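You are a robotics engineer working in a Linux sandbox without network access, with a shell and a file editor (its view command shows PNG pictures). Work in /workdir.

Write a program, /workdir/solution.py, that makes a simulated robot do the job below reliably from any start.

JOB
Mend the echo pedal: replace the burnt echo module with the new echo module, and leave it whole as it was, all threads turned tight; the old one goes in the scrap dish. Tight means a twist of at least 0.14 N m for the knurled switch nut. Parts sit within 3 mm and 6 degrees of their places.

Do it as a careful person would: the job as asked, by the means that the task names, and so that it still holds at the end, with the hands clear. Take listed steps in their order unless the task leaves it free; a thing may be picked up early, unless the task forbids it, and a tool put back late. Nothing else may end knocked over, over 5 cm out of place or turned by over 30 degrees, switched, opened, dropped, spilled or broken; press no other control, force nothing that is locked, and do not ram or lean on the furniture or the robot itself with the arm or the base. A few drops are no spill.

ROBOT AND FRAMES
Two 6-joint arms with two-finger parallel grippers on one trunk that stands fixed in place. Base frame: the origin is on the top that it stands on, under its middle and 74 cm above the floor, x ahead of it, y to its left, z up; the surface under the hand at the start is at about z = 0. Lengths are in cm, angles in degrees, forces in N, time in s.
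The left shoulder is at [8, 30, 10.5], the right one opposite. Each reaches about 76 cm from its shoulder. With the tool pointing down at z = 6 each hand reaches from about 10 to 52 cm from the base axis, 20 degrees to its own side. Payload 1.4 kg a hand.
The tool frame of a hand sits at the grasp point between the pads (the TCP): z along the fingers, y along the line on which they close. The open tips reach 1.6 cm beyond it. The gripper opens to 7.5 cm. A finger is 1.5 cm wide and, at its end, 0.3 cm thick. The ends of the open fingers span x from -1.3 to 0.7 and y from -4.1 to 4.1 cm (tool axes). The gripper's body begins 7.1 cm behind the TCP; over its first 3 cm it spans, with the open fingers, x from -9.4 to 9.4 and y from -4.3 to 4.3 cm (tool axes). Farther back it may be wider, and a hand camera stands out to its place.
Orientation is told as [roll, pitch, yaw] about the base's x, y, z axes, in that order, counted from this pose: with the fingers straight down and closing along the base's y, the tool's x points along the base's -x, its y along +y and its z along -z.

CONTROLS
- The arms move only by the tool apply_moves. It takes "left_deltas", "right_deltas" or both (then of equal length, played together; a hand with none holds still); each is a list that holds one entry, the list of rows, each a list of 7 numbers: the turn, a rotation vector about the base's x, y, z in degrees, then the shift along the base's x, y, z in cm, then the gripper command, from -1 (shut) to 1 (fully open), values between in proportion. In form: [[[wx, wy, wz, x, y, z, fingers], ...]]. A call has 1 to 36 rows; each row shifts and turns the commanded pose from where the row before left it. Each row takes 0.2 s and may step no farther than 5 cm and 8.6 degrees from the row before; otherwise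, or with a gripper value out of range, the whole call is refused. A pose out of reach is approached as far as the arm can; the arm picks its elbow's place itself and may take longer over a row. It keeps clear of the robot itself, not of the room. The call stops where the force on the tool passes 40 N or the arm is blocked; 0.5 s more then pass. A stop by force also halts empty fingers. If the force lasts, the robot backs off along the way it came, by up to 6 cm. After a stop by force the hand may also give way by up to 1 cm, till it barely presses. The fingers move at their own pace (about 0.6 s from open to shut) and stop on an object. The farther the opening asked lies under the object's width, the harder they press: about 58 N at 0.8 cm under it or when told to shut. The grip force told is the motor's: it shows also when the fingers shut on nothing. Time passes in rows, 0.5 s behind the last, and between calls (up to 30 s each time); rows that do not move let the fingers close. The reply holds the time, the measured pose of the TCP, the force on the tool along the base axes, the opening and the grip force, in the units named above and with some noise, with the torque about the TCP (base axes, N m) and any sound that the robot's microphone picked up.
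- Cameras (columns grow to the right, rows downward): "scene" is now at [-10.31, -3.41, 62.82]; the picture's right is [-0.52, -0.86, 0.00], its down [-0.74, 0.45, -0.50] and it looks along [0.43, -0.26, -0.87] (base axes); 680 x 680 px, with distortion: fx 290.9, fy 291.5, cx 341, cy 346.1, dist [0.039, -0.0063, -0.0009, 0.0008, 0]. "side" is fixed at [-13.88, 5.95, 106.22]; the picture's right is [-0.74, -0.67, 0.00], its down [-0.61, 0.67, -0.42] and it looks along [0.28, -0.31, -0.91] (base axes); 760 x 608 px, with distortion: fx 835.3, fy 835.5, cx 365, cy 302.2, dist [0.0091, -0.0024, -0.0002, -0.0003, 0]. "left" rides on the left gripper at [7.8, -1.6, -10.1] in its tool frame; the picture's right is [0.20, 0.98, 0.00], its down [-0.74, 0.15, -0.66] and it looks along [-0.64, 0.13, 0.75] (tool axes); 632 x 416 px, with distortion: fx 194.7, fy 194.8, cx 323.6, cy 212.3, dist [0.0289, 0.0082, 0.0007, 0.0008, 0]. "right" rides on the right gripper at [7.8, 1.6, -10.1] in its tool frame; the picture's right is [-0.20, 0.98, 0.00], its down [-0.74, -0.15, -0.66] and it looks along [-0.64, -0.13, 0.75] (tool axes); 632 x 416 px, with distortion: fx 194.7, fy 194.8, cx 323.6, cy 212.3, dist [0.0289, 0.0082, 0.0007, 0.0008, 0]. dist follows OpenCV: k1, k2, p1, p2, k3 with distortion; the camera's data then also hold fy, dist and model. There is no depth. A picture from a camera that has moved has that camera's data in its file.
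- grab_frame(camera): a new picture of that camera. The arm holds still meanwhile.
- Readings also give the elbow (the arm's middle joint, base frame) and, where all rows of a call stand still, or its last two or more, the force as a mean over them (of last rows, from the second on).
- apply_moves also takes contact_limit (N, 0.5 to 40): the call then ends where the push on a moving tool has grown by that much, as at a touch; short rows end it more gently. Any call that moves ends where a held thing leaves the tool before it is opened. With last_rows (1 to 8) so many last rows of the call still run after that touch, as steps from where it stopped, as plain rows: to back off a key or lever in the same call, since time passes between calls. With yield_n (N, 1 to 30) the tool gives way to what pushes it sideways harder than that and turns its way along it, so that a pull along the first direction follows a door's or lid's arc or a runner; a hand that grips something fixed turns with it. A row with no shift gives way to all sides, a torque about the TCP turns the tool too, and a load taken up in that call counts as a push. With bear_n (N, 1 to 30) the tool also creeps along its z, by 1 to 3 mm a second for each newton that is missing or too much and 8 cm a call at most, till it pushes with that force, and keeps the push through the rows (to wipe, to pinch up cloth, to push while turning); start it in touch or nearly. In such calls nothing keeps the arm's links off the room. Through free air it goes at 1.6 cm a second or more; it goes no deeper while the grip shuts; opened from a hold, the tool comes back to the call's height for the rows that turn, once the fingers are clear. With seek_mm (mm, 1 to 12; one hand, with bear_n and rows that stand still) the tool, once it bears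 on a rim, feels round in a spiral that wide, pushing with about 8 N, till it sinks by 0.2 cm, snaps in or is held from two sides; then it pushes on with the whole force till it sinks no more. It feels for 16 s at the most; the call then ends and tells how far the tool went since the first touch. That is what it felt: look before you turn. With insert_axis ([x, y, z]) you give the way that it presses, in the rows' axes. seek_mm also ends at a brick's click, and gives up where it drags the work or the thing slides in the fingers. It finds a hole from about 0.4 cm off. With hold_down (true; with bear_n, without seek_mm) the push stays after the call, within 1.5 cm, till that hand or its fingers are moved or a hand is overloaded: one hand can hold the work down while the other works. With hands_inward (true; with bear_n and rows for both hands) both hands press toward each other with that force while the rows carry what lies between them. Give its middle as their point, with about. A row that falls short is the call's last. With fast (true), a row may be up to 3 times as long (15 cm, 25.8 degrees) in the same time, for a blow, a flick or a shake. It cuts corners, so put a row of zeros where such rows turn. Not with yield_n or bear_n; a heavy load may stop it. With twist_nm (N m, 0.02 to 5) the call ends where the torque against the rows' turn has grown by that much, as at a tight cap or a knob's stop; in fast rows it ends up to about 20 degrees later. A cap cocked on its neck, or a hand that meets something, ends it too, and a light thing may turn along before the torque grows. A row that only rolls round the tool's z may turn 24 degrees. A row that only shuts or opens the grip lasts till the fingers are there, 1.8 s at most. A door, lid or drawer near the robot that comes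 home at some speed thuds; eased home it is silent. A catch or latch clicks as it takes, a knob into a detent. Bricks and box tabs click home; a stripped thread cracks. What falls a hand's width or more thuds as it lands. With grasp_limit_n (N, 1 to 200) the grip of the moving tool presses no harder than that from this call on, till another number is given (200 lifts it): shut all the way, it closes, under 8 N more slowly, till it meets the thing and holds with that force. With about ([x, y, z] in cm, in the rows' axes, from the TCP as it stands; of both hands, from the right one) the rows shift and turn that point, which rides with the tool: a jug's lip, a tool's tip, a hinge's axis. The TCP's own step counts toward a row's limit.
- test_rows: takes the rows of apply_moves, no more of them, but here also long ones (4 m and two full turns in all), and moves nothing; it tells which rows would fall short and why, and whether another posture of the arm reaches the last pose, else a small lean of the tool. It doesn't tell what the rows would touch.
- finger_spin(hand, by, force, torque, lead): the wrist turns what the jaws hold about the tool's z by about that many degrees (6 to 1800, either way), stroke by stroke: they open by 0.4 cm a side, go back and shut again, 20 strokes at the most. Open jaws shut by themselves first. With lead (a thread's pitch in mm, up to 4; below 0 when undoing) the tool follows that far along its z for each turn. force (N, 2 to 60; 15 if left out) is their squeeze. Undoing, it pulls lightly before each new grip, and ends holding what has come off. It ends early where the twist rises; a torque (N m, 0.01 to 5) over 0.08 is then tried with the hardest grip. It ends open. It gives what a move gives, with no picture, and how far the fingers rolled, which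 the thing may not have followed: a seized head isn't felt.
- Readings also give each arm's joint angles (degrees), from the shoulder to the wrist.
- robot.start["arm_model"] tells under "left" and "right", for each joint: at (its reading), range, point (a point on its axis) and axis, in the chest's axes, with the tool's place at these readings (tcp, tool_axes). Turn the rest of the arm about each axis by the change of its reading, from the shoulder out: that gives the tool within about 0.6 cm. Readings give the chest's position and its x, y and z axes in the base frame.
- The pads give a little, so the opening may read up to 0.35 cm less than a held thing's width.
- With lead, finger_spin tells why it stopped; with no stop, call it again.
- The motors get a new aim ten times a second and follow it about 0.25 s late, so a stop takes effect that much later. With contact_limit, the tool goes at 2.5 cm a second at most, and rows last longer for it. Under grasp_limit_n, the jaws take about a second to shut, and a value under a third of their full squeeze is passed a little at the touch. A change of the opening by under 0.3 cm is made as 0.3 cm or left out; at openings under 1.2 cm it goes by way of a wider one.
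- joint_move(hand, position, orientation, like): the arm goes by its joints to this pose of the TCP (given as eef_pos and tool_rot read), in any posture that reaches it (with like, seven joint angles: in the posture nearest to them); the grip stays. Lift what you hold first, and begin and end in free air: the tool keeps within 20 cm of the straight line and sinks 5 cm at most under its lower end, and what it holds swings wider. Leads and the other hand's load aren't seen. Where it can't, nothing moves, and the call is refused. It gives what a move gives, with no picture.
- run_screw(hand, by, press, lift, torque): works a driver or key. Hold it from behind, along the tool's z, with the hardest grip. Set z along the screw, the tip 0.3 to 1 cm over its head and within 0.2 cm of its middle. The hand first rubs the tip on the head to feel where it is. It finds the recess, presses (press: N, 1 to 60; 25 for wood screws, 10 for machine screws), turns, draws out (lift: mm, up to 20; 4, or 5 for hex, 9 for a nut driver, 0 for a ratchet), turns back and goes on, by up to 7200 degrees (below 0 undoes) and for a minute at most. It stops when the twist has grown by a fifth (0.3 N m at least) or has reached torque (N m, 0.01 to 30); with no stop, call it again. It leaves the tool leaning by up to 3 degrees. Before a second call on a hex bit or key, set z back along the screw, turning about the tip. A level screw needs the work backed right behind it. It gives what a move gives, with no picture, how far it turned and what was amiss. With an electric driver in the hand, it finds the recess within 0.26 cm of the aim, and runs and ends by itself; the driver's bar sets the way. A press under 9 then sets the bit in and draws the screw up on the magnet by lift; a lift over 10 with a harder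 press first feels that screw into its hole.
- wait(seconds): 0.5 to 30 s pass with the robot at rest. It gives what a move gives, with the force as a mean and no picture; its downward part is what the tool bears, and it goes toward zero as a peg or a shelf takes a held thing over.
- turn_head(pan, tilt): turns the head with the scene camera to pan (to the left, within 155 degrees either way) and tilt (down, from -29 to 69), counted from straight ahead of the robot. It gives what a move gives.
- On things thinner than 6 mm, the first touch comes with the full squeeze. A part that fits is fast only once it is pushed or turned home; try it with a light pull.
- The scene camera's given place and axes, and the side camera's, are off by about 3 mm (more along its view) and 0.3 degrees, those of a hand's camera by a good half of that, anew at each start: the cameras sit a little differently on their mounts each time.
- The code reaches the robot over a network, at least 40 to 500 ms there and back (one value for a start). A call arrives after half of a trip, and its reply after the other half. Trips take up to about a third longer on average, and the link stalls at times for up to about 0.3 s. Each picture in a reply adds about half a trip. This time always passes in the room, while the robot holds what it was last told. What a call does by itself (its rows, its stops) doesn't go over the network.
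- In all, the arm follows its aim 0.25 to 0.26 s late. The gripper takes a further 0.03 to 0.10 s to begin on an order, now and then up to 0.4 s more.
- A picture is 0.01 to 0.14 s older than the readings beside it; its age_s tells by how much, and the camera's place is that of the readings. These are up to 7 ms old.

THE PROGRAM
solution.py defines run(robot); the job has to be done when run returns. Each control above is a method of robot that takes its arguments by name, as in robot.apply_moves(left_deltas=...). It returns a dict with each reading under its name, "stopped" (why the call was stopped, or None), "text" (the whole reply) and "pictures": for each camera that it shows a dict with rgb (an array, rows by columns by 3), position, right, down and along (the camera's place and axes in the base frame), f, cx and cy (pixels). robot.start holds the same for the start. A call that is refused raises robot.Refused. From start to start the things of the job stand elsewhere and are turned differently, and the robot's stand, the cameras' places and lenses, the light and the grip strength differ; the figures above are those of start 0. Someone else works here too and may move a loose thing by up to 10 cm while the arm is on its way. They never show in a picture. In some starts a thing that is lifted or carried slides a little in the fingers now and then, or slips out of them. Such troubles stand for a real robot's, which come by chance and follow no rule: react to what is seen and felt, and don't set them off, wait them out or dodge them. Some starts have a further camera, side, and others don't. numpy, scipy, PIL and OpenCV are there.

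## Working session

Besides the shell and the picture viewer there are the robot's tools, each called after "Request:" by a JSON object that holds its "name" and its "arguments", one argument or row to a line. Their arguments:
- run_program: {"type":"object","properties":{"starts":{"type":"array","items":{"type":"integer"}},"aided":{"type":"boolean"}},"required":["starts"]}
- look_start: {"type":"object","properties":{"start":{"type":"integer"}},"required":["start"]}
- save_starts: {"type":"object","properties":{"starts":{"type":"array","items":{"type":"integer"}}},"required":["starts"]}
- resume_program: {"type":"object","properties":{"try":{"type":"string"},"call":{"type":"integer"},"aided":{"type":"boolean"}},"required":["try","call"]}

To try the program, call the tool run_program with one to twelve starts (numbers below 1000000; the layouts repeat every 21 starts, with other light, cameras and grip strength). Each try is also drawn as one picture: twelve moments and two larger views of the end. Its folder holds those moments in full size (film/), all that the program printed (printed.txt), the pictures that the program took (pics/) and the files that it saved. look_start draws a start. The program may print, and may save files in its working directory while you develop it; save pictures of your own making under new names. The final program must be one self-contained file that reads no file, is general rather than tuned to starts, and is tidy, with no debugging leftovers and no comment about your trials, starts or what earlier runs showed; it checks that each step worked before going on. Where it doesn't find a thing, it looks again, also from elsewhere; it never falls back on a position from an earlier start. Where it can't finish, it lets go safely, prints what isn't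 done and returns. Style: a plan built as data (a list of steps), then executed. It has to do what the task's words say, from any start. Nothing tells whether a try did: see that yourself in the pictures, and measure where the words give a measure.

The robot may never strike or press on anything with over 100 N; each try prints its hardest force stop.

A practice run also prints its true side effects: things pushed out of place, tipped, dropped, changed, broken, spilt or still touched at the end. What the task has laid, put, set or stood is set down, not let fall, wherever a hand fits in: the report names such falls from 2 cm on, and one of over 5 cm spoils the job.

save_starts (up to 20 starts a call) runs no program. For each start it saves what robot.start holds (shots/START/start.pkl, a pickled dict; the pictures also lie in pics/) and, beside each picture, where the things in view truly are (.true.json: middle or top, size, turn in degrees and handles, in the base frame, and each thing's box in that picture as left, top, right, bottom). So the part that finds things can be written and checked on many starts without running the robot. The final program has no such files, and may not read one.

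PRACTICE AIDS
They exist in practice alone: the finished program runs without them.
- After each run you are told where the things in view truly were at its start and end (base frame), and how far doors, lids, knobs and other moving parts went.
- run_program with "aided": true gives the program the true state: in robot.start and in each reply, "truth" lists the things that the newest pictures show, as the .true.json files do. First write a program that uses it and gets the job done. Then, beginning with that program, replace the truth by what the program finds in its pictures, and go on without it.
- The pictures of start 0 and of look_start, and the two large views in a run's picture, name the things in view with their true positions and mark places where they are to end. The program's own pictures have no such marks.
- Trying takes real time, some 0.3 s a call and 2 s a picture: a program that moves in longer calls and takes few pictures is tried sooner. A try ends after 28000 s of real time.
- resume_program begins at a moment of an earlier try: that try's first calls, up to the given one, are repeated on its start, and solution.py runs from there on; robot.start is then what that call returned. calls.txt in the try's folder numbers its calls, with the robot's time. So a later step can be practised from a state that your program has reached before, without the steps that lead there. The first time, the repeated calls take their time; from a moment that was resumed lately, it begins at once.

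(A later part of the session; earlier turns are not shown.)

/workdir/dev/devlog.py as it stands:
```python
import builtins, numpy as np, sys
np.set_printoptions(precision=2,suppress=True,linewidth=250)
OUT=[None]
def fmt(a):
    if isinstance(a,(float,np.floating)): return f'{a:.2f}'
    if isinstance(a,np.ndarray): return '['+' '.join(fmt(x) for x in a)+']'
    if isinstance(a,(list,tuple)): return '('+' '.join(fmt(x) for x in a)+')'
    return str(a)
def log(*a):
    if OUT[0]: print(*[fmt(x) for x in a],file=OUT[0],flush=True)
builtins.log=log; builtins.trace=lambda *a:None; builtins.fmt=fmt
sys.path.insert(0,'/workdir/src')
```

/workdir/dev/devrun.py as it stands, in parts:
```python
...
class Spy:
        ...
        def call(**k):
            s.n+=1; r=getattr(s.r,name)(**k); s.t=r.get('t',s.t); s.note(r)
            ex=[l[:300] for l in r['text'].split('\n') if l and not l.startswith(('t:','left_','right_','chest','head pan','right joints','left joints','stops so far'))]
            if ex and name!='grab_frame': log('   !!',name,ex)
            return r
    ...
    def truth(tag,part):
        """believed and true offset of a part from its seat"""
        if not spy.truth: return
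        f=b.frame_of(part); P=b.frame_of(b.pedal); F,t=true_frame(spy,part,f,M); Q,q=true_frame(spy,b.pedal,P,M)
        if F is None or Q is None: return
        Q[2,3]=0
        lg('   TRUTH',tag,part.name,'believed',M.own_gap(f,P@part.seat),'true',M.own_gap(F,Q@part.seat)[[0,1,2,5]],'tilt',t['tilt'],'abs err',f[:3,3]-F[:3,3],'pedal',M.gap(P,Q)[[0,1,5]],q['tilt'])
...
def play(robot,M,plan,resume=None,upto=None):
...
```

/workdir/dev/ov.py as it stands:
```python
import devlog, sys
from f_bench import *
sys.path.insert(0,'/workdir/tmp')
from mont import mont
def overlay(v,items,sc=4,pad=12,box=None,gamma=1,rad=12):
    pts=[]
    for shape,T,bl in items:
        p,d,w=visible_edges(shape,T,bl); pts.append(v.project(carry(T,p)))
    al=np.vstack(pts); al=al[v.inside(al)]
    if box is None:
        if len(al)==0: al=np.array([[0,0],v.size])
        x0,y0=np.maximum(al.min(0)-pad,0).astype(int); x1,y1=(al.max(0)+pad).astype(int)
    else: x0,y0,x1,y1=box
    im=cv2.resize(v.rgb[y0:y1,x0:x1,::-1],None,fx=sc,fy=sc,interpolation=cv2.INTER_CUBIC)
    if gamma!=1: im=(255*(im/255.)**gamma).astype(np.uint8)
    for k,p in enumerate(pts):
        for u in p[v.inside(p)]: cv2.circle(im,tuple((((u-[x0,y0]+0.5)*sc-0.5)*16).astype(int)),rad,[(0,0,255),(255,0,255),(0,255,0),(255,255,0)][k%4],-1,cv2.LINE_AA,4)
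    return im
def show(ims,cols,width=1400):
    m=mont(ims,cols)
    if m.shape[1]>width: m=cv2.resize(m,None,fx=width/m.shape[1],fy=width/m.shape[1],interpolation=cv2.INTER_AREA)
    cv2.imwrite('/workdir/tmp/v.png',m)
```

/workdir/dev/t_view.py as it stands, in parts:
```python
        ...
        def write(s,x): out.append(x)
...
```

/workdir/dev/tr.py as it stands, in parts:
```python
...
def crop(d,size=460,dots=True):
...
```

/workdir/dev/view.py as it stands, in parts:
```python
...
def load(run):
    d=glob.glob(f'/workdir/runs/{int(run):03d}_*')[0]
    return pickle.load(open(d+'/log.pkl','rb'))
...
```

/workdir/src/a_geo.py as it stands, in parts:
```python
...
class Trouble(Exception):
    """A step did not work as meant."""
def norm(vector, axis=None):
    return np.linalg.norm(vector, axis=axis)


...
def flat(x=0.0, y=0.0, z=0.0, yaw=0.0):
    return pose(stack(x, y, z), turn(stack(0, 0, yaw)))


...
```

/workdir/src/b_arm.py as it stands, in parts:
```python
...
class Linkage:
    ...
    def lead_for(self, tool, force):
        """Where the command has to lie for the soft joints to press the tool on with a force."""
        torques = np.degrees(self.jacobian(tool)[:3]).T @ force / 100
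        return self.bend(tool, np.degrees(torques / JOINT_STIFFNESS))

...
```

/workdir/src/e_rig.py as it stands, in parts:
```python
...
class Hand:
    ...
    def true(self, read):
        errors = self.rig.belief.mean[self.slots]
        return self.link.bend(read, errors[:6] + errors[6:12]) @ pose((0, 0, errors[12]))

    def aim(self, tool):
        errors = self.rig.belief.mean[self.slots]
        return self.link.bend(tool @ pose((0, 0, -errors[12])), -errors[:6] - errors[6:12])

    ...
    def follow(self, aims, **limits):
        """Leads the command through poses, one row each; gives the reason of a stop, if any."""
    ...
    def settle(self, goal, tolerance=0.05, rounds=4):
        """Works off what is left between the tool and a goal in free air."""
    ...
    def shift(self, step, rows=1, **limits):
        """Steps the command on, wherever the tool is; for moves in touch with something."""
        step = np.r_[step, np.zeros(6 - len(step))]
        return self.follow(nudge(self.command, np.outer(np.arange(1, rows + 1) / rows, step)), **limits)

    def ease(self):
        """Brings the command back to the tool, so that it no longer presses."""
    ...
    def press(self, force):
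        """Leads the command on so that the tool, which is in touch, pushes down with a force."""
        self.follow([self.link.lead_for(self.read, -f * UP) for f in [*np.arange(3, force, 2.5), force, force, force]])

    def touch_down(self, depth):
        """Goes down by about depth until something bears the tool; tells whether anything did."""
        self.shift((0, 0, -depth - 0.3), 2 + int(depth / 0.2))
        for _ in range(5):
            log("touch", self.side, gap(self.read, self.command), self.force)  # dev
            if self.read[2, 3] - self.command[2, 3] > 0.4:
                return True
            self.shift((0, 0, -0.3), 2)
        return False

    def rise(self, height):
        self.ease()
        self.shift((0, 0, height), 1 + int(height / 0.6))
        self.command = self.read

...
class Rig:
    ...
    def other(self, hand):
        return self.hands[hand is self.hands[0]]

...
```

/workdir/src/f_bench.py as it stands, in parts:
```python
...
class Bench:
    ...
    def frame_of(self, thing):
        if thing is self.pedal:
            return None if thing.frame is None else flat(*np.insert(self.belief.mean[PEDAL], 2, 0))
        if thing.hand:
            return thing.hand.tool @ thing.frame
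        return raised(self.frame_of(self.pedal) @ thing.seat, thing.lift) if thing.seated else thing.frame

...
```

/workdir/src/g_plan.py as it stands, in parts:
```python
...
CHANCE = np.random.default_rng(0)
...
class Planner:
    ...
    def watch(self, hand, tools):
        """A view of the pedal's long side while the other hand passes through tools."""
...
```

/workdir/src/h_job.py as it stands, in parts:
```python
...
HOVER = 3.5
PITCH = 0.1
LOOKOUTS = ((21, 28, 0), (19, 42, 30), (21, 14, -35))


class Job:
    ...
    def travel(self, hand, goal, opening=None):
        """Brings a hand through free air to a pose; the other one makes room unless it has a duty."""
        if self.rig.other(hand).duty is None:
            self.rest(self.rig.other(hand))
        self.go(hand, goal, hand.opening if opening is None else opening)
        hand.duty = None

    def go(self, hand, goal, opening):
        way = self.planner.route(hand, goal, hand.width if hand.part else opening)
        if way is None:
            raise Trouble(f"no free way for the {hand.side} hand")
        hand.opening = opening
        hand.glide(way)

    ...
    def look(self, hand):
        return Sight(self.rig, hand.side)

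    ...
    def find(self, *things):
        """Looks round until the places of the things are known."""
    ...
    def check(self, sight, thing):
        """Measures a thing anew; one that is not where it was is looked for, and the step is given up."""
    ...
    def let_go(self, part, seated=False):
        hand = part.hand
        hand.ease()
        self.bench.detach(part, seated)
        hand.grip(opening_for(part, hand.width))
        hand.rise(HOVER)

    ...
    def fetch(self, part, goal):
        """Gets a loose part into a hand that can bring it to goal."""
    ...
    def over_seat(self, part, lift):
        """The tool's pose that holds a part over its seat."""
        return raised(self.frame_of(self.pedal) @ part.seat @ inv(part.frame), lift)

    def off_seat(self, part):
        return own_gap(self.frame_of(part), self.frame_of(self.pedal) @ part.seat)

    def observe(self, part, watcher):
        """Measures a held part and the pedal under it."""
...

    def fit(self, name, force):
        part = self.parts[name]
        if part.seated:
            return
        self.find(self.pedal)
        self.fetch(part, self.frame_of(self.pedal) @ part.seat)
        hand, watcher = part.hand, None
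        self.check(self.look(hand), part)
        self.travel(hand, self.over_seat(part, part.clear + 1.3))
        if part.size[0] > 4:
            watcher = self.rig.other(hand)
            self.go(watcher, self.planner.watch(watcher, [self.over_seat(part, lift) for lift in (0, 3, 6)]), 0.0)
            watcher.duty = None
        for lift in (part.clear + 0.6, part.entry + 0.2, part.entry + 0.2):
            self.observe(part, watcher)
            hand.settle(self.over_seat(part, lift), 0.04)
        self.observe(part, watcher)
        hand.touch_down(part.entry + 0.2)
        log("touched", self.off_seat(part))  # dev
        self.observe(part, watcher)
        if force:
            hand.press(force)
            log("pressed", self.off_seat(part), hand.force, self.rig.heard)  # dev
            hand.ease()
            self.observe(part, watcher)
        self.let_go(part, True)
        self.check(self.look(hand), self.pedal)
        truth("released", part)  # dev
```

```bash
cd /workdir; cut -c1-200 runs/027_start8/out.txt
```

```text
401 STATE 401 step 16 t 0
401 == exp new module
406 (wob 4 3) bias [0.13 0.09] landed [0.21 0.02 0.34 -0.11 0.15 0.19] -- pedal [0.00 -0.00 -0.02]
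412 (wob 4 3) bias [-0.03 0.23] landed [-0.14 0.48 0.37 0.28 0.04 -0.24] -- pedal [-0.00 -0.00 -0.01]
418 (wob 4 3) bias [-0.24 0.17] landed [-0.13 -0.03 0.06 -0.45 0.11 -0.03] IN pedal [-0.00 0.00 0.01]
423 (wob 4 3) bias [-0.29 -0.05] landed [-0.13 -0.03 0.02 0.22 -0.27 0.02] IN pedal [-0.00 0.00 -0.03]
428 (wob 4 3) bias [-0.13 -0.19] landed [-0.10 -0.25 0.40 -0.04 0.63 0.03] -- pedal [-0.01 0.01 -0.01]
434 (wob 4 3) bias [0.08 -0.13] landed [0.11 -0.07 0.37 0.37 0.09 0.19] -- pedal [0.00 -0.00 -0.01]
440 (wob 7 3) bias [0.13 0.09] landed [-0.08 0.03 0.02 -0.41 0.80 0.24] IN pedal [0.01 -0.00 0.06]
445 (wob 7 3) bias [-0.03 0.23] landed [0.15 0.32 0.40 0.48 -0.11 -0.22] -- pedal [-0.01 0.00 -0.03]
451 (wob 7 3) bias [-0.24 0.17] landed [-0.18 0.19 0.39 0.25 0.12 -0.03] -- pedal [0.01 -0.00 0.01]
457 (wob 7 3) bias [-0.29 -0.05] landed [-0.11 -0.04 0.05 0.13 -0.01 0.15] IN pedal [-0.02 0.00 -0.04]
462 (wob 7 3) bias [-0.13 -0.19] landed [-0.08 -0.28 0.42 0.18 0.49 -0.03] -- pedal [0.01 0.00 -0.02]
468 (wob 7 3) bias [0.08 -0.13] landed [-0.08 -0.03 0.02 -0.47 0.46 0.34] IN pedal [0.01 0.00 0.00]
474 (rub 0.80 2.50) bias [0.13 0.09] landed [-0.06 0.01 0.03 -0.15 0.79 0.04] IN pedal [0.00 -0.02 -0.06]
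479 (rub 0.80 2.50) bias [-0.03 0.23] landed [-0.17 0.35 0.38 0.14 0.31 0.14] -- pedal [-0.01 -0.01 -0.05]
485 (rub 0.80 2.50) bias [-0.24 0.17] landed [-0.13 0.03 0.02 -0.58 -0.06 -0.18] IN pedal [-0.00 -0.00 0.03]
490 (rub 0.80 2.50) bias [-0.29 -0.05] landed [-0.11 -0.02 -0.00 0.05 0.05 0.11] IN pedal [-0.03 0.00 -0.21]
495 (rub 0.80 2.50) bias [-0.13 -0.19] landed [-0.16 -0.03 0.09 -0.21 0.54 1.39] IN pedal [-0.21 0.00 -1.27]
500 (rub 0.80 2.50) bias [0.08 -0.13] landed [-0.12 -0.02 0.05 -0.34 0.61 0.10] IN pedal [0.00 -0.01 -0.10]
506 (rub 1.30 2.50) bias [0.13 0.09] landed [-0.12 -0.01 0.03 -0.76 0.99 0.05] IN pedal [-0.00 -0.02 -0.05]
511 (rub 1.30 2.50) bias [-0.03 0.23] landed [-0.15 -0.00 -0.04 -0.87 -0.10 0.05] IN pedal [0.01 -0.02 0.01]
516 (rub 1.30 2.50) bias [-0.24 0.17] landed [-0.18 0.03 0.08 -0.35 0.31 0.14] IN pedal [-0.01 -0.02 -0.05]
521 (rub 1.30 2.50) bias [-0.29 -0.05] landed [-0.18 -0.01 0.06 0.25 -0.39 -0.03] IN pedal [-0.01 -0.00 -0.00]
526 (rub 1.30 2.50) bias [-0.13 -0.19] landed [-0.17 -0.03 -0.02 0.13 0.51 0.52] IN pedal [-0.02 -0.01 -0.16]
531 (rub 1.30 2.50) bias [0.08 -0.13] landed [0.02 -0.29 0.34 -0.23 0.40 0.27] -- pedal [-0.02 -0.00 -0.12]
536 (corner 8 3) bias [0.13 0.09] landed [0.25 0.66 0.31 0.14 0.03 0.14] -- pedal [-0.02 -0.00 -0.02]
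542 (corner 8 3) bias [-0.03 0.23] landed [-0.13 0.05 0.14 -1.03 0.93 0.03] IN pedal [0.00 -0.01 0.01]
547 (corner 8 3) bias [-0.24 0.17] landed [-0.27 0.49 0.27 0.64 -0.24 0.12] -- pedal [-0.02 -0.01 -0.00]
553 (corner 8 3) bias [-0.29 -0.05] landed [-0.24 -0.01 0.03 -0.51 0.20 0.39] IN pedal [-0.01 -0.01 -0.03]
558 (corner 8 3) bias [-0.13 -0.19] landed [-0.15 -0.13 0.27 -0.12 0.55 0.42] -- pedal [-0.00 -0.00 -0.03]
564 (corner 8 3) bias [0.08 -0.13] landed [0.22 0.04 0.23 -0.14 -0.01 -0.09] -- pedal [-0.01 0.00 -0.04]
564 STATE 564 step 17 t 1068.40
```

```bash
cd /workdir; grep -h -E "pull|stroke|lift test|!!" runs/019_start8/out.txt runs/020_start8/out.txt | cut -c1-190 | head -50
```

```text
21 == pull_off knob 3
51    !! apply_moves (heard: pop)
51 pull [0.05 -0.16 -0.31 -0.22 -0.03 0.03] 2.18 0.00 [-0.70 1.00 -1.40] 1.54 heard: pop
64 == pull_off knob 2
94 pull [-0.22 -0.24 -2.34 0.17 1.93 -0.82] 0.13 0.00 [1.90 3.40 -12.90] 1.56 heard: pop
95    !! apply_moves (heard: pop)
95 pull [-0.10 0.12 -0.47 0.17 1.03 -0.34] 3.20 0.01 [0.70 0.10 -1.20] 1.56 heard: popheard: pop
108 == pull_off knob 1
139    !! apply_moves (heard: pop)
139 pull [0.10 -0.09 -0.14 0.47 -0.53 -0.12] 2.32 0.00 [0.00 0.50 -0.80] 1.54 heard: popheard: popheard: pop
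173 stroke 0.04 None [0.19 -0.02 0.02 -0.02 0.69 -0.23] [1.40 0.70 1.50] [0.05 -0.15 0.01] 2.07
181 stroke 0.09 None [0.03 0.11 0.19 0.26 0.48 -0.79] [0.20 0.50 0.70] [0.24 -0.12 -0.11] 1.93
189 stroke 0.13 None [0.14 0.07 0.18 0.25 0.20 -0.70] [3.40 4.20 2.30] [-0.08 -0.03 -0.14] 2.07
198 stroke 0.18 None [0.05 0.10 0.09 0.16 0.40 -0.38] [2.30 1.60 1.90] [0.08 -0.29 -0.10] 1.96
207 stroke 0.22 None [0.09 0.10 0.11 -0.25 0.11 -1.08] [2.40 3.80 2.40] [0.11 -0.28 -0.14] 2.07
216 stroke 0.26 None [0.07 0.13 0.15 0.43 -0.09 -0.55] [0.80 -0.10 2.30] [0.21 -0.14 -0.12] 1.93
225 stroke 0.31 None [0.06 0.16 0.21 0.34 -0.18 -0.19] [3.20 2.60 3.10] [-0.02 0.05 -0.12] 2.07
226 lift test 0.19
236 stroke 0.35 None [0.07 0.12 0.12 0.67 0.03 -0.29] [2.00 2.20 1.00] [-0.16 -0.13 -0.10] 1.93
237 lift test 0.21
247 stroke 0.40 None [0.09 0.17 0.18 0.40 -0.28 -0.15] [4.20 4.10 2.40] [-0.16 0.11 -0.09] 2.07
248 lift test 0.10
256 stroke 0.44 None [0.11 0.21 0.28 0.42 -0.34 -0.75] [2.00 2.00 3.00] [0.05 0.12 -0.08] 1.93
257 lift test 0.11
265 stroke 0.48 None [0.10 0.22 0.24 0.67 0.13 -0.96] [-1.60 0.30 1.50] [0.10 0.04 -0.12] 2.07
266 lift test 0.10
273 stroke 0.53 None [0.13 0.19 0.22 0.82 0.16 -0.73] [2.00 3.00 4.20] [-0.07 0.00 -0.10] 1.93
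274 lift test 0.21
283 stroke 0.57 None [0.11 0.26 0.16 0.76 -0.53 -0.28] [4.30 2.80 4.20] [-0.17 0.20 -0.11] 2.07
284 lift test 0.10
291 stroke 0.62 None [0.19 0.15 0.18 0.29 0.17 -0.59] [-2.10 -0.70 0.20] [-0.02 -0.07 -0.12] 1.93
292 lift test 0.51
340 == pull_off burnt module
364    !! apply_moves (heard: pop)
364 pull [-0.12 -0.09 -0.35 -0.29 0.32 -0.19] 2.15 0.00 [-1.70 -0.10 -3.60] 3.29 heard: pop
```

```bash
cd /workdir; python - <<'EOF'
import re
s=open('src/h_job.py').read()
i=s.index('    def fit(self, name, force):')
s=s[:i]+'''    def hover(self, part, watcher, lifts):
        """Centres a held part over its seat at each of some heights."""
        for lift in lifts:
            self.observe(part, watcher)
            part.hand.settle(self.over_seat(part, lift), 0.06, 2)

    def rub(self, part, radius, swing):
        """Rubs a held part lightly on what bears it, in a spiral that narrows toward its seat."""
        hand, share = part.hand, np.arange(1, 37) / 36
        size, angles = np.minimum(9 * share, (1 - share) / 0.89), 28 * share + CHANCE.uniform(0, 2 * np.pi)
        spiral = flat(radius * size * np.cos(angles), radius * size * np.sin(angles), self.off_seat(part)[2],
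                      swing * size * np.sin(1.5 * angles))
        aims = hand.aim(self.frame_of(self.pedal) @ part.seat @ spiral @ inv(part.frame))
        hand.follow([hand.link.lead_for(aim, -RUB_FORCE * UP) for aim in aims])

    def work_in(self, part, watcher, depth):
        """Lowers a held part until it is within depth of its seat, rubbing it over whatever stops it."""
        for radius in RUB_RADII:
            part.hand.touch_down(0.0)
            self.observe(part, watcher)
            off = self.off_seat(part)
            log("borne", off, part.hand.force)  # dev
            if norm(off[:2]) > 0.55:
                part.hand.rise(part.entry + 0.6 - off[2])
                self.hover(part, watcher, [part.entry + 0.3] * 2)
            elif off[2] < depth:
                return
            else:
                self.rub(part, radius, 2.5 * (part.size[0] > 4))
        raise Trouble(f"the {part.name} does not go onto its seat")

    def fit(self, name, depth, force):
        part = self.parts[name]
        if part.seated:
            return
        self.find(self.pedal)
        if not part.hand:
            self.fetch(part, self.frame_of(self.pedal) @ part.seat)
        hand, watcher = part.hand, None
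        self.check(self.look(hand), part)
        self.travel(hand, self.over_seat(part, part.clear + 1.3))
        if part.size[0] > 4:
            watcher = self.rig.other(hand)
            self.go(watcher, self.planner.watch(watcher, [self.over_seat(part, lift) for lift in (0, 3, 6)]), 0.0)
            watcher.duty = None
        self.hover(part, watcher, (part.clear + 0.6, part.entry + 0.3, part.entry + 0.3))
        self.work_in(part, watcher, depth)
        if force:
            self.rig.heard = ""
            hand.press(force)
            log("pressed", self.off_seat(part), hand.force, self.rig.heard)  # dev
            hand.ease()
            self.observe(part, watcher)
        self.let_go(part, True)
        self.check(self.look(hand), self.pedal)
        truth("released", part)  # dev
'''
s=s.replace('PITCH = 0.1\n','PITCH = 0.1\nRUB_FORCE, RUB_RADII = 2.5, (0.8, 0.9, 1.1, 0.8, 1.3, 1.0, 0.7, 1.3, 0.9, 1.5, 1.1, 0.8)\n')
open('src/h_job.py','w').write(s)
s=open('src/e_rig.py').read()
s=s.replace('for _ in range(5):\n            log("touch"','for _ in range(8):\n            log("touch"')
open('src/e_rig.py','w').write(s)
EOF
cat > solution.py <<'EOF'
import sys; sys.path.insert(0,'/workdir/dev')
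import devrun
import h_job as M
PLAN=[None]*16+[("fit","new module",0.25,28),("fit","cover",0.25,8)]
def run(robot): devrun.play(robot,M,PLAN,'/workdir/runs/025_start8/state401.pkl')
EOF
python -c "import solution"
```

```text
(no output)
```

Request:
{"name": "resume_program", "arguments": {
  "try": "025_start8",
  "call": 401,
  "aided": true
}}

```text
start 8: the program ran to its end; ended at 770 s after 42 calls; force stops 0; side effects: ep cover is still touched; picture: runs/028_start8/film.png
truly, at the start (base frame, cm): echo pedal base middle [24.3, -7.7, 2.7], turned -77.0 degrees; echo pedal cover middle [24.3, -7.6, 2.2], turned -77.0 degrees; new echo module middle [14.2, 10.8, 1.3], turned -95.0 degrees; knurled switch nut middle [25.8, -13.8, 4.1], turned -77.0 degrees; pedal knob middle [22.9, -1.6, 4.6], turned -77.0 degrees; pedal knob middle [23.6, -4.7, 4.6], turned -77.0 degrees; pedal knob middle [24.4, -7.8, 4.6], turned -77.0 degrees; scrap dish top [22.5, -40.2, 0.4], turned -106.0 degrees; patch lead middle [34.7, 33.7, 0.7]; power plug middle [46.7, 31.6, 0.9], turned -90.0 degrees; power plug middle [46.7, 35.6, 0.9], turned -90.0 degrees; power plug middle [46.7, 38.8, 0.9], turned -90.0 degrees; patch lead middle [34.7, 40.9, 0.7]; patch plug middle [24.8, 31.6, 1.1], turned -90.0 degrees; patch lead tray middle [31.2, 40.8, 0.5], turned -90.0 degrees; power plug middle [46.7, 42.8, 0.9], turned -90.0 degrees
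truly, at the end (base frame, cm): echo pedal base middle [24.1, -7.7, 2.7], turned -77.0 degrees; echo pedal cover middle [24.2, -7.8, 8.3], turned -77.0 degrees; new echo module middle [24.8, -10.7, 2.2], turned -78.0 degrees; knurled switch nut middle [17.3, -19.4, 0.5], turned -44.0 degrees; pedal knob middle [26.8, 5.8, 0.8], turned -54.0 degrees; pedal knob middle [15.5, -6.6, 0.8], turned -59.0 degrees; pedal knob middle [15.5, -13.1, 0.8], turned -78.0 degrees; burnt echo module middle [21.0, -39.8, 1.3], turned 70.0 degrees; spares dish middle [14.6, 10.7, 0.7], turned -95.0 degrees; echo pedal leaflet middle [43.1, -11.3, 13.3], turned -87.0 degrees; patch plug middle [24.8, 31.6, 1.1], turned -90.0 degrees; patch plug middle [24.8, 35.6, 1.1], turned -90.0 degrees; patch lead middle [34.7, 33.7, 0.7]; scrap dish middle [22.5, -40.2, 0.7], turned -106.0 degrees; patch plug middle [24.8, 38.8, 1.1], turned -90.0 degrees; patch lead tray middle [31.2, 40.8, 0.5], turned -90.0 degrees
FAILED 17 fit ['cover', 0.25, 8] Trouble('the pedal is not where it was')
```

```bash
cd /workdir; cut -c1-210 runs/028_start8/out.txt | grep -v -E " (settled|route|touch) "
```

```text
401 STATE 401 step 16 t 0
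401 == fit new module 0.25 28
402 measure right new module 0.93 53 0.04 [-0.00 0.00 0.00 -0.07 0.13 -0.03] [0.08 0.05 0.08 0.72 0.88 0.87]
404 measure right new module 0.92 53 0.02 [-0.00 -0.00 -0.00 0.02 0.06 0.05] [0.08 0.05 0.08 0.76 0.85 0.86]
404 measure right pedal 0.75 333 0.70 [-0.03 -0.06 0.01 -0.08 0.02 0.20] [0.13 0.16 0.11 0.37 0.32 0.31]
404    TRUTH observe new module believed [0.11 0.01 1.54 -0.17 -0.28 -0.13] true [0.20 0.06 1.70 0.00] tilt 2 abs err [0.30 0.81 -0.16] pedal [0.26 0.71 2.04] 0
407 measure right new module 0.88 53 0.04 [-0.01 0.00 0.00 -0.04 0.12 -0.03] [0.08 0.05 0.07 0.78 0.82 0.85]
407 measure right pedal 0.74 334 0.33 [-0.03 -0.01 -0.00 -0.03 0.02 0.01] [0.08 0.09 0.07 0.29 0.25 0.26]
407    TRUTH observe new module believed [0.02 0.04 1.37 0.06 0.07 0.08] true [0.10 0.08 1.50 0.00] tilt 2 abs err [0.30 0.81 -0.13] pedal [0.26 0.72 2.03] 0
410 measure right new module 0.96 53 0.02 [0.01 0.00 0.00 0.03 0.02 -0.01] [0.08 0.05 0.07 0.81 0.81 0.85]
410 measure right pedal 0.73 332 0.27 [0.01 0.01 -0.02 -0.01 0.01 -0.01] [0.08 0.10 0.07 0.29 0.24 0.24]
410    TRUTH observe new module believed [0.04 0.04 0.97 0.17 0.13 0.07] true [0.10 0.08 1.10 0.00] tilt 2 abs err [0.31 0.79 -0.13] pedal [0.26 0.72 2.04] 0
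418 measure right new module 0.98 38 0.01 [0.01 -0.00 0.00 0.00 -0.01 0.01] [0.07 0.05 0.07 0.83 0.79 0.86]
418 measure right pedal 0.66 306 2.27 [0.06 0.06 -0.02 -0.08 0.01 -0.08] [0.11 0.14 0.10 0.33 0.27 0.26]
418    TRUTH observe new module believed [-0.10 0.04 0.01 0.34 0.54 0.02] true [-0.02 0.01 0.10 0.00] tilt 1 abs err [0.30 0.82 -0.09] pedal [0.18 0.72 2.04] 0
418 borne [-0.10 0.04 0.01 0.34 0.54 0.02] [0.40 0.40 4.80]
419 pressed [-0.16 -0.30 -0.48 -1.11 0.48 -0.05] [-0.71 -0.09 24.06] 
422 measure right new module 0.96 40 0.05 [0.01 0.00 0.00 0.06 -0.08 0.06] [0.07 0.05 0.07 0.86 0.80 0.87]
422 measure right pedal 0.68 311 0.20 [0.01 -0.00 0.00 -0.07 0.01 -0.06] [0.08 0.08 0.11 0.30 0.26 0.24]
422    TRUTH observe new module believed [-0.13 0.04 0.07 -0.26 0.92 -0.12] true [-0.02 0.01 0.20 0.00] tilt 1 abs err [0.29 0.86 -0.13] pedal [0.18 0.72 2.02] 0
425 measure right pedal 0.77 466 0.69 [0.03 -0.06 -0.00 -0.11 -0.16 0.14] [0.17 0.23 0.18 0.46 0.35 0.25]
425    TRUTH released new module believed [0.00 0.00 0.00 0.00 0.00 0.00] true [-0.02 0.01 0.10 -1.00] tilt 0 abs err [0.29 0.73 -0.10] pedal [0.18 0.72 2.07] 0
425 STATE 425 step 17 t 739.70
425 == fit cover 0.25 8
425 grasp cover right [-172.23 -3.87 -0.11] 0.19
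427 measure right cover 0.93 242 0.33 [0.08 0.17 -0.06 0.16 -0.25 -0.29] [0.58 0.54 0.18 0.46 0.64 8.05]
430 measure right cover 0.93 243 0.50 [0.06 0.00 -0.03 0.18 -0.25 -0.02] [0.24 0.07 0.12 0.44 0.52 0.57]
435 measure right cover 0.92 226 3.69 [0.05 -0.09 -0.02 0.14 -0.18 0.14] [0.21 0.05 0.11 0.41 0.46 0.56]
437 shut cover 5.77 5.80
439 measure right cover 0.90 210 0.18 [0.03 0.01 -0.01 0.11 -0.07 -0.04] [0.11 0.05 0.05 0.60 1.07 1.05]
440 viewpoint left [-5.77 11.69 4.37 -23.69 -22.98 21.80] 5.88
442 measure right cover 0.89 210 0.21 [-0.01 -0.01 -0.00 -0.12 0.12 -0.01] [0.04 0.04 0.04 0.56 0.39 0.37]
443 measure left pedal 0.59 392 3.63 [0.05 -0.11 0.31 0.18 -0.62 0.41] [0.35 0.48 0.50 0.50 0.76 0.84]
443 measure left pedal 0.58 392 1.81 [-0.03 -0.16 0.36 0.36 -0.45 0.70] [0.46 0.57 0.50 0.50 0.76 2.17]
443 measure left pedal 0.58 392 1.01 [-0.05 -0.17 0.37 0.40 -0.44 0.72] [1.57 1.60 0.50 0.50 0.76 8.29]
443 spot pedal ()
443 Traceback (most recent call last):
  File "/workdir/dev/devrun.py", line 64, in play
    try: getattr(job,action)(*args)
         ~~~~~~~~~~~~~~~~~~~^^^^^^^
  File "/workdir/src/h_job.py", line 336, in fit
    self.hover(part, watcher, (part.clear + 0.6, part.entry + 0.3, part.entry + 0.3))
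    ~~~~~~~~~~^^^^^^^^^^^^^^^^^^^^^^^^^^^^^^^^^^^^^^^^^^^^^^^^^^^^^^^^^^^^^^^^^^^^^^^
  File "/workdir/src/h_job.py", line 294, in hover
    self.observe(part, watcher)
    ~~~~~~~~~~~~^^^^^^^^^^^^^^^
  File "/workdir/src/h_job.py", line 286, in observe
    self.check(sight, self.pedal)
    ~~~~~~~~~~^^^^^^^^^^^^^^^^^^^
  File "/workdir/src/h_job.py", line 74, in check
    raise Trouble(f"the {thing.name} is not where it was")
a_geo.Trouble: the pedal is not where it was
```

```bash
cd /workdir; python dev/tr.py 28 443 425 -f; python - <<'EOF'
import json,glob
for f in sorted(glob.glob('runs/020_start8/pics/*.true.json'))[-40:]:
    for t in json.load(open(f)):
        if 'module' in t['name'] or 'base' in t['name']: print(f[-22:],t)
EOF
ls runs/020_start8/pics | tail -3; grep -h TRUTH runs/02[01]_start8/out.txt | head -5
```

```text
419_right.png
427_right.json
427_right.png
400    TRUTH observe new module believed [-0.57 0.19 2.94 0.80 1.17 0.25] true [-0.48 0.22 3.00 0.00] tilt 1 abs err [0.29 0.82 -0.06] pedal [0.26 0.72 2.00] 0
405    TRUTH observe new module believed [-0.01 0.04 1.18 -0.16 0.27 -0.05] true [0.00 0.10 1.30 0.00] tilt 1 abs err [0.30 0.74 -0.12] pedal [0.26 0.71 2.02] 0
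410    TRUTH observe new module believed [0.12 0.15 0.80 0.34 -0.01 0.20] true [0.12 0.18 0.90 0.00] tilt 1 abs err [0.34 0.75 -0.10] pedal [0.26 0.72 2.04] 0
415    TRUTH observe new module believed [0.11 0.02 0.84 -0.10 0.01 -0.07] true [0.20 0.06 0.90 0.00] tilt 1 abs err [0.30 0.83 -0.06] pedal [0.25 0.73 2.06] 0
417    TRUTH observe new module believed [-0.02 0.20 0.43 0.39 0.33 -0.09] true [0.03 0.20 0.50 0.00] tilt 1 abs err [0.35 0.80 -0.07] pedal [0.25 0.73 2.06] 0
```

View /workdir/tmp/v.png

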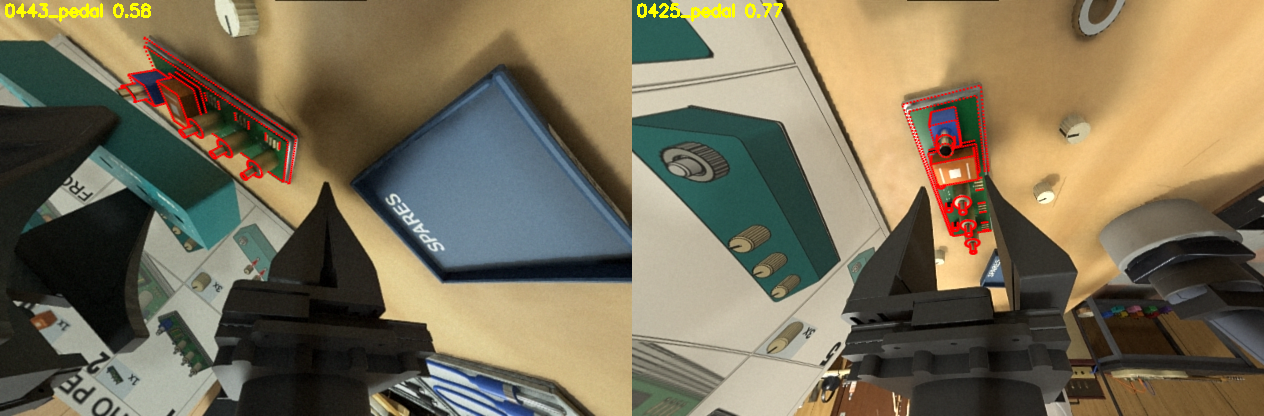

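```bash
cd /workdir; python - <<'EOF'
import sys,pickle,glob; sys.path.insert(0,'dev')
sys.argv=['x']
from tr import *
ims=[]
for f in ['runs/028_start8/tr/0443_pedal.pkl','runs/028_start8/tr/0425_pedal.pkl']:
    d=pickle.load(open(f,'rb')); ims+= [crop(d,640,False),crop(d,640,True)]
show(ims,2)
EOF
grep -l "burnt" runs/*/out.txt | head; ls shots/8/pics; python - <<'EOF'
import json
for t in json.load(open('/workdir/shots/8/pics/000_scene.true.json')):
    if 'module' in t['name'] or 'echo pedal' in t['name'] or 'nut' in t['name'] or 'knob' in t['name']: print(t)
EOF
```

```text
runs/016_start8/out.txt
runs/020_start8/out.txt
000_left.json
000_left.png
000_left.true.json
000_right.json
000_right.png
000_right.true.json
000_scene.json
000_scene.png
000_scene.true.json
000_side.json
000_side.png
000_side.true.jsonTraceback (most recent call last):
  File "<stdin>", line 3, in <module>
TypeError: string indices must be integers, not 'str'
```

View /workdir/tmp/v.png

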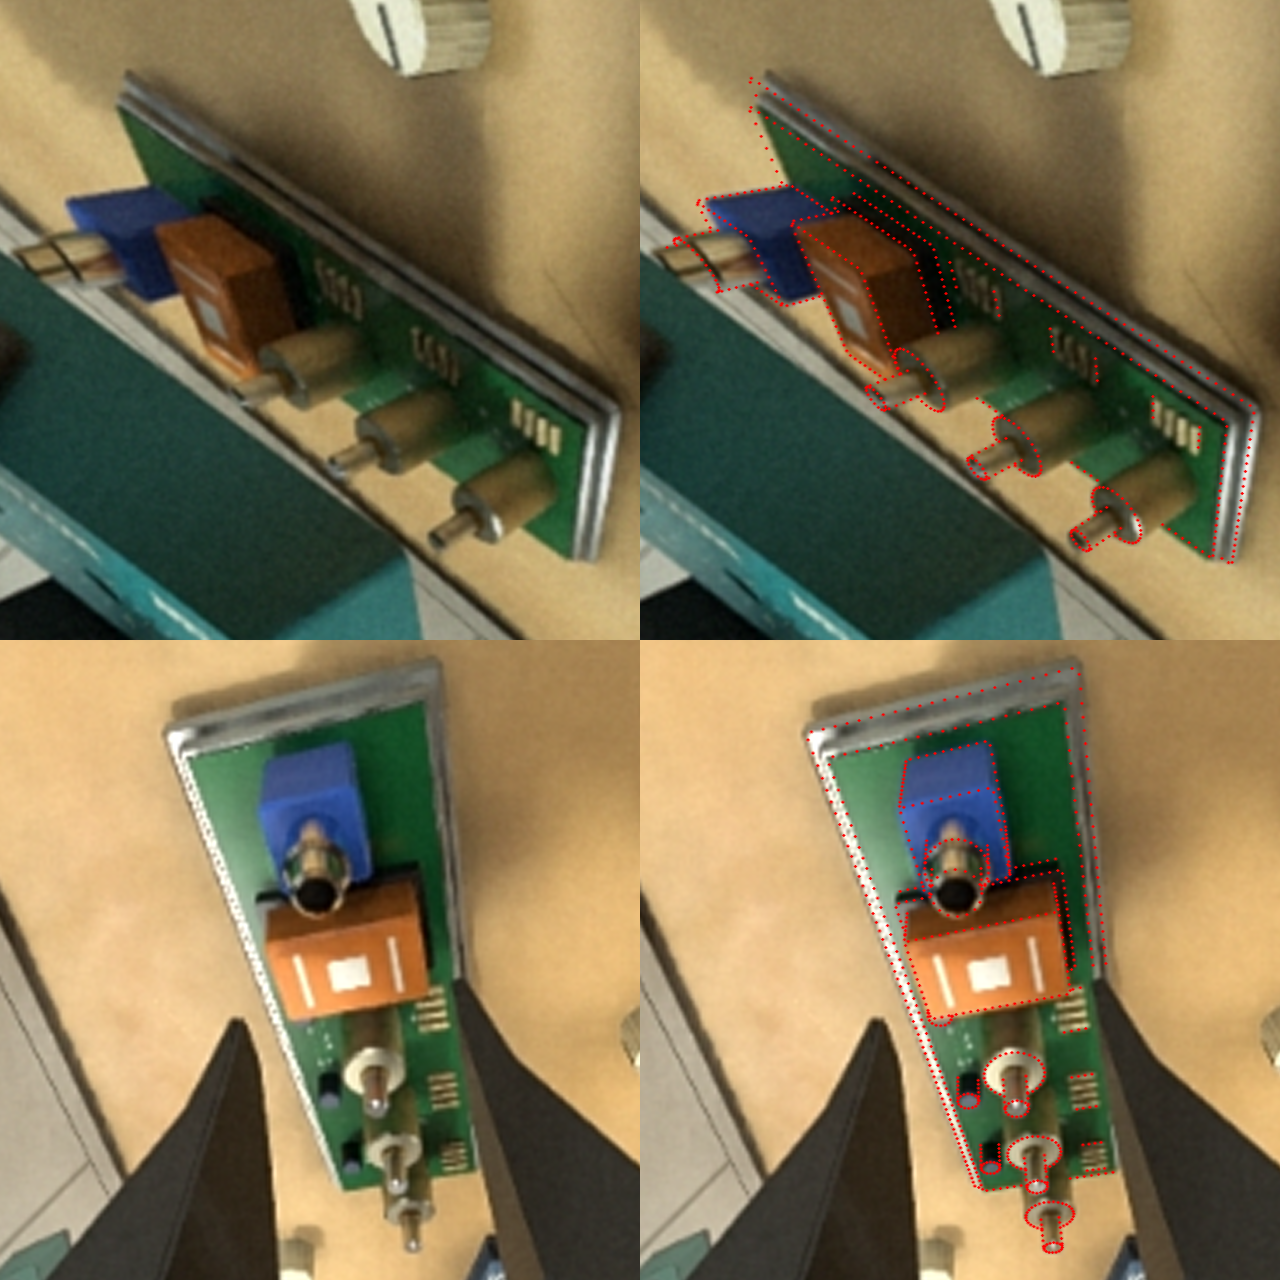

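```bash
cd /workdir; python - <<'EOF'
import json,glob
d=json.load(open('/workdir/shots/8/pics/000_scene.true.json')); print(type(d), list(d)[:5] if isinstance(d,dict) else '')
for t in (d['things'] if 'things' in d else list(d.values())[-1]):
    if any(k in t['name'] for k in('module','echo pedal','nut','knob')): print(t)
EOF
ls runs/020_start8/pics | head -5; grep -h -i "burnt" runs/016_start8/out.txt runs/020_start8/out.txt | cut -c1-200 | head -20
```

```text
<class 'dict'> ['time_s', 'things']
{'name': 'echo pedal base', 'centre': [24.3, -7.7, 2.7], 'size': [16.0, 5.8, 5.3], 'yaw': -77.0, 'tilt': 0, 'foot_top_z': [0.0, 5.3], 'box': [258, 304, 324, 361]}
{'name': 'echo pedal cover', 'centre': [24.3, -7.6, 2.2], 'size': [16.0, 5.8, 3.1], 'yaw': -77.0, 'tilt': 0, 'foot_top_z': [0.6, 3.7], 'box': [251, 298, 324, 361]}
{'name': 'new echo module', 'centre': [14.2, 10.8, 1.3], 'size': [2.2, 3.4, 1.8], 'yaw': -95.0, 'tilt': 0, 'foot_top_z': [0.4, 2.2], 'box': [217, 395, 234, 417]}
{'name': 'knurled switch nut', 'centre': [25.8, -13.8, 4.1], 'size': [2.2, 2.2, 0.9], 'yaw': -77.0, 'tilt': 0, 'foot_top_z': [3.7, 4.6], 'box': [306, 303, 315, 314]}
{'name': 'pedal knob', 'centre': [22.9, -1.6, 4.6], 'size': [1.7, 1.7, 1.6], 'yaw': -77.0, 'tilt': 0, 'foot_top_z': [3.8, 5.4], 'box': [260, 334, 269, 345]}
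{'name': 'pedal knob', 'centre': [23.6, -4.7, 4.6], 'size': [1.7, 1.7, 1.6], 'yaw': -77.0, 'tilt': 0, 'foot_top_z': [3.8, 5.4], 'box': [272, 326, 281, 336]}
{'name': 'pedal knob', 'centre': [24.4, -7.8, 4.6], 'size': [1.7, 1.7, 1.6], 'yaw': -77.0, 'tilt': 0, 'foot_top_z': [3.8, 5.4], 'box': [284, 318, 293, 328]}
184_left.json
184_left.png
187_left.json
187_left.png
190_left.json
   TRUTH [('burnt', 25.3, -11.0, 2.1, -77.0, 0), ('cover', 21.5, -26.0, 2.4, 179.0, 2)]
[{'name': 'burnt echo module', 'centre': [25.3, -11.0, 2.1], 'size': [2.2, 3.4, 1.8], 'yaw': -77.0, 'tilt': 0, 'foot_top_z': [1.2, 3.0]}]
340 == pull_off burnt module
363 shut burnt module 3.29 3.40
364 == discard burnt module
367 place burnt module [-0.03 -0.01 -1.31] 0.08
370 measure right burnt module 0.90 59 0.67 [0.06 0.02 -0.03 0.03 -0.38 -0.02] [0.11 0.05 0.08 0.60 1.06 1.05]
374 set down burnt module [0.06 -0.09 0.09 -0.82 0.20 0.05]
378 measure right burnt module 0.89 80 0.08 [0.06 -0.02 -0.04 0.06 0.00 -0.18] [0.55 0.60 0.18 0.76 0.53 8.05]
```

```bash
cd /workdir; cat > solution.py <<'EOF'
import sys; sys.path.insert(0,'/workdir/dev')
import devrun, builtins
import h_job as M
from h_job import *
def quiet(self,part):
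    old=builtins.log; builtins.log=lambda *a:None; self.observe(part,None); builtins.log=old
def exp(self,name):
    part=self.parts[name]; hand=part.hand
    self.hover(part,None,(1.2,0.9)); self.work_in(part,None,0.25)
    for f in (10,20,28,34,40):
        self.rig.heard=''
        hand.press(f); log('pressed',f,hand.force,self.off_seat(part),self.rig.heard)
        r=self.rig.call('wait',seconds=1.0); quiet(self,part)
        hand.ease(); quiet(self,part)
        z=hand.read[2,3]; hand.shift((0,0,0.8),4); log('pull',hand.read[2,3]-z,hand.force,self.rig.heard); quiet(self,part)
        self.work_in(part,None,0.25)
Job.exp=exp
PLAN=[None]*16+[("exp","new module")]
def run(robot): devrun.play(robot,M,PLAN,'/workdir/runs/025_start8/state401.pkl')
EOF
python -c "import solution"
```

```text
(no output)
```

Request:
{"name": "resume_program", "arguments": {
  "try": "025_start8",
  "call": 401,
  "aided": true
}}

```text
start 8: the program ran to its end; ended at 769 s after 42 calls; force stops 0; side effects: ep base is still touched; ep module is still touched; picture: runs/029_start8/film.png
truly, at the start (base frame, cm): echo pedal base middle [24.3, -7.7, 2.7], turned -77.0 degrees; echo pedal cover middle [24.3, -7.6, 2.2], turned -77.0 degrees; new echo module middle [14.2, 10.8, 1.3], turned -95.0 degrees; knurled switch nut middle [25.8, -13.8, 4.1], turned -77.0 degrees; pedal knob middle [22.9, -1.6, 4.6], turned -77.0 degrees; pedal knob middle [23.6, -4.7, 4.6], turned -77.0 degrees; pedal knob middle [24.4, -7.8, 4.6], turned -77.0 degrees; scrap dish top [22.5, -40.2, 0.4], turned -106.0 degrees; patch lead middle [34.7, 33.7, 0.7]; power plug middle [46.7, 31.6, 0.9], turned -90.0 degrees; power plug middle [46.7, 35.6, 0.9], turned -90.0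 degrees; power plug middle [46.7, 38.8, 0.9], turned -90.0 degrees; patch lead middle [34.7, 40.9, 0.7]; patch plug middle [24.8, 31.6, 1.1], turned -90.0 degrees; patch lead tray middle [31.2, 40.8, 0.5], turned -90.0 degrees; power plug middle [46.7, 42.8, 0.9], turned -90.0 degrees
truly, at the end (base frame, cm): echo pedal base middle [24.1, -7.8, 2.7], turned -77.0 degrees; echo pedal cover middle [23.3, -24.6, 1.6], turned -168.0 degrees; new echo module middle [24.8, -10.8, 2.1], turned -77.0 degrees; knurled switch nut middle [17.3, -19.4, 0.5], turned -44.0 degrees; pedal knob middle [26.8, 5.8, 0.8], turned -54.0 degrees; pedal knob middle [15.5, -6.6, 0.8], turned -59.0 degrees; pedal knob middle [15.5, -13.1, 0.8], turned -78.0 degrees; burnt echo module middle [21.0, -39.8, 1.3], turned 70.0 degrees; scrap dish top [22.5, -40.2, 0.4], turned -106.0 degrees; patch plug middle [24.8, 42.8, 1.1], turned -90.0 degrees; patch plug middle [24.8, 46.0, 1.1], turned -90.0 degrees; patch plug middle [24.8, 38.8, 1.1], turned -90.0 degrees; patch plug middle [24.8, 50.0, 1.1], turned -90.0 degrees; patch plug middle [24.8, 35.6, 1.1], turned -90.0 degrees; echo pedal leaflet middle [43.1, -11.3, 13.3], turned -87.0 degrees; patch lead tray middle [31.2, 40.8, 0.5], turned -90.0 degrees
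FAILED 16 exp ['new module'] Trouble('the pedal is not where it was')
```

```bash
cd /workdir; cut -c1-210 runs/029_start8/out.txt | grep -v -E " (settled|route|touch|measure) "
```

```text
401 STATE 401 step 16 t 0
401 == exp new module
402    TRUTH observe new module believed [0.07 0.03 0.89 -0.24 0.26 -0.17] true [0.20 0.06 1.00 0.00] tilt 1 abs err [0.30 0.87 -0.11] pedal [0.26 0.72 2.02] 0
405    TRUTH observe new module believed [0.03 -0.02 1.10 0.06 -0.05 -0.10] true [0.08 -0.02 1.20 0.00] tilt 2 abs err [0.35 0.80 -0.10] pedal [0.25 0.72 2.03] 0
413    TRUTH observe new module believed [-0.09 0.04 0.01 0.22 0.06 0.23] true [-0.02 0.01 0.10 0.00] tilt 2 abs err [0.29 0.83 -0.09] pedal [0.17 0.72 2.06] 0
413 borne [-0.09 0.04 0.01 0.22 0.06 0.23] [-0.20 0.10 5.10]
414 pressed 10 [0.03 1.78 9.43] [-0.17 -0.08 -0.08 -0.13 0.38 0.31] 
416    TRUTH observe new module believed [-0.09 0.03 -0.02 -0.02 0.38 0.40] true [-0.02 0.01 0.10 1.00] tilt 1 abs err [0.28 0.82 -0.12] pedal [0.17 0.72 2.08] 0
418    TRUTH observe new module believed [-0.09 0.03 0.04 0.08 0.35 0.64] true [-0.02 0.01 0.10 1.00] tilt 1 abs err [0.30 0.82 -0.06] pedal [0.18 0.72 2.10] 0
419 pull 0.67 [-0.80 2.70 -3.10] 
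420    TRUTH observe new module believed [-0.09 0.11 0.69 0.08 0.44 0.69] true [0.00 0.10 0.80 1.00] tilt 1 abs err [0.28 0.84 -0.11] pedal [0.18 0.71 2.11] 0
424    TRUTH observe new module believed [-0.07 0.20 0.39 0.38 0.56 0.69] true [0.03 0.20 0.50 1.00] tilt 1 abs err [0.27 0.84 -0.11] pedal [0.19 0.72 2.11] 0
424 borne [-0.07 0.20 0.39 0.38 0.56 0.69] [1.10 0.80 4.70]
428    TRUTH observe new module believed [-0.09 0.02 0.04 -0.21 0.66 -0.01] true [-0.02 0.01 0.10 0.00] tilt 1 abs err [0.31 0.90 -0.06] pedal [0.20 0.80 2.18] 0
428 borne [-0.09 0.02 0.04 -0.21 0.66 -0.01] [0.70 0.30 5.10]
429 pressed 20 [-2.22 -0.43 17.98] [-0.17 -0.15 -0.15 -0.64 0.89 0.08] 
431    TRUTH observe new module believed [-0.11 0.00 -0.08 -0.49 1.02 0.12] true [-0.02 0.01 0.00 0.00] tilt 1 abs err [0.28 0.91 -0.08] pedal [0.19 0.79 2.22] 0
433    TRUTH observe new module believed [-0.09 0.03 -0.02 -0.31 1.02 0.15] true [-0.02 0.01 0.10 0.00] tilt 1 abs err [0.34 0.89 -0.12] pedal [0.21 0.79 2.24] 0
434 pull 0.44 [-1.60 -0.50 -0.90] 
435    TRUTH observe new module believed [-0.06 0.03 0.41 -0.66 0.96 0.22] true [0.08 -0.02 0.50 0.00] tilt 1 abs err [0.34 0.96 -0.09] pedal [0.21 0.78 2.25] 0
440    TRUTH observe new module believed [-0.07 0.03 0.03 -0.47 1.21 0.29] true [0.08 -0.02 0.10 0.00] tilt 0 abs err [0.34 0.96 -0.07] pedal [0.21 0.78 2.28] 0
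440 borne [-0.07 0.03 0.03 -0.47 1.21 0.29] [2.00 2.80 4.00]
441 pressed 28 [-1.60 1.16 24.90] [-0.04 -0.37 -0.51 -1.57 1.46 0.49] 
443 Traceback (most recent call last):
  File "/workdir/dev/devrun.py", line 64, in play
    try: getattr(job,action)(*args)
         ~~~~~~~~~~~~~~~~~~~^^^^^^^
  File "solution.py", line 13, in exp
    r=self.rig.call('wait',seconds=1.0); quiet(self,part)
                                         ~~~~~^^^^^^^^^^^
  File "solution.py", line 6, in quiet
    old=builtins.log; builtins.log=lambda *a:None; self.observe(part,None); builtins.log=old
                                                   ~~~~~~~~~~~~^^^^^^^^^^^
  File "/workdir/src/h_job.py", line 286, in observe
    self.check(sight, self.pedal)
    ~~~~~~~~~~^^^^^^^^^^^^^^^^^^^
  File "/workdir/src/h_job.py", line 74, in check
    raise Trouble(f"the {thing.name} is not where it was")
a_geo.Trouble: the pedal is not where it was
```

```bash
cd /workdir; python - <<'EOF'
s=open('solution.py').read()
s=s.replace("(10,20,28,34,40)","(28,33,38,42)").replace("seconds=1.0); quiet(self,part)","seconds=1.0); self.look(hand); truth('loaded',part); log(hand.force,self.rig.heard)")
open('solution.py','w').write(s)
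EOF
python -c "import solution"
```

```text
(no output)
```

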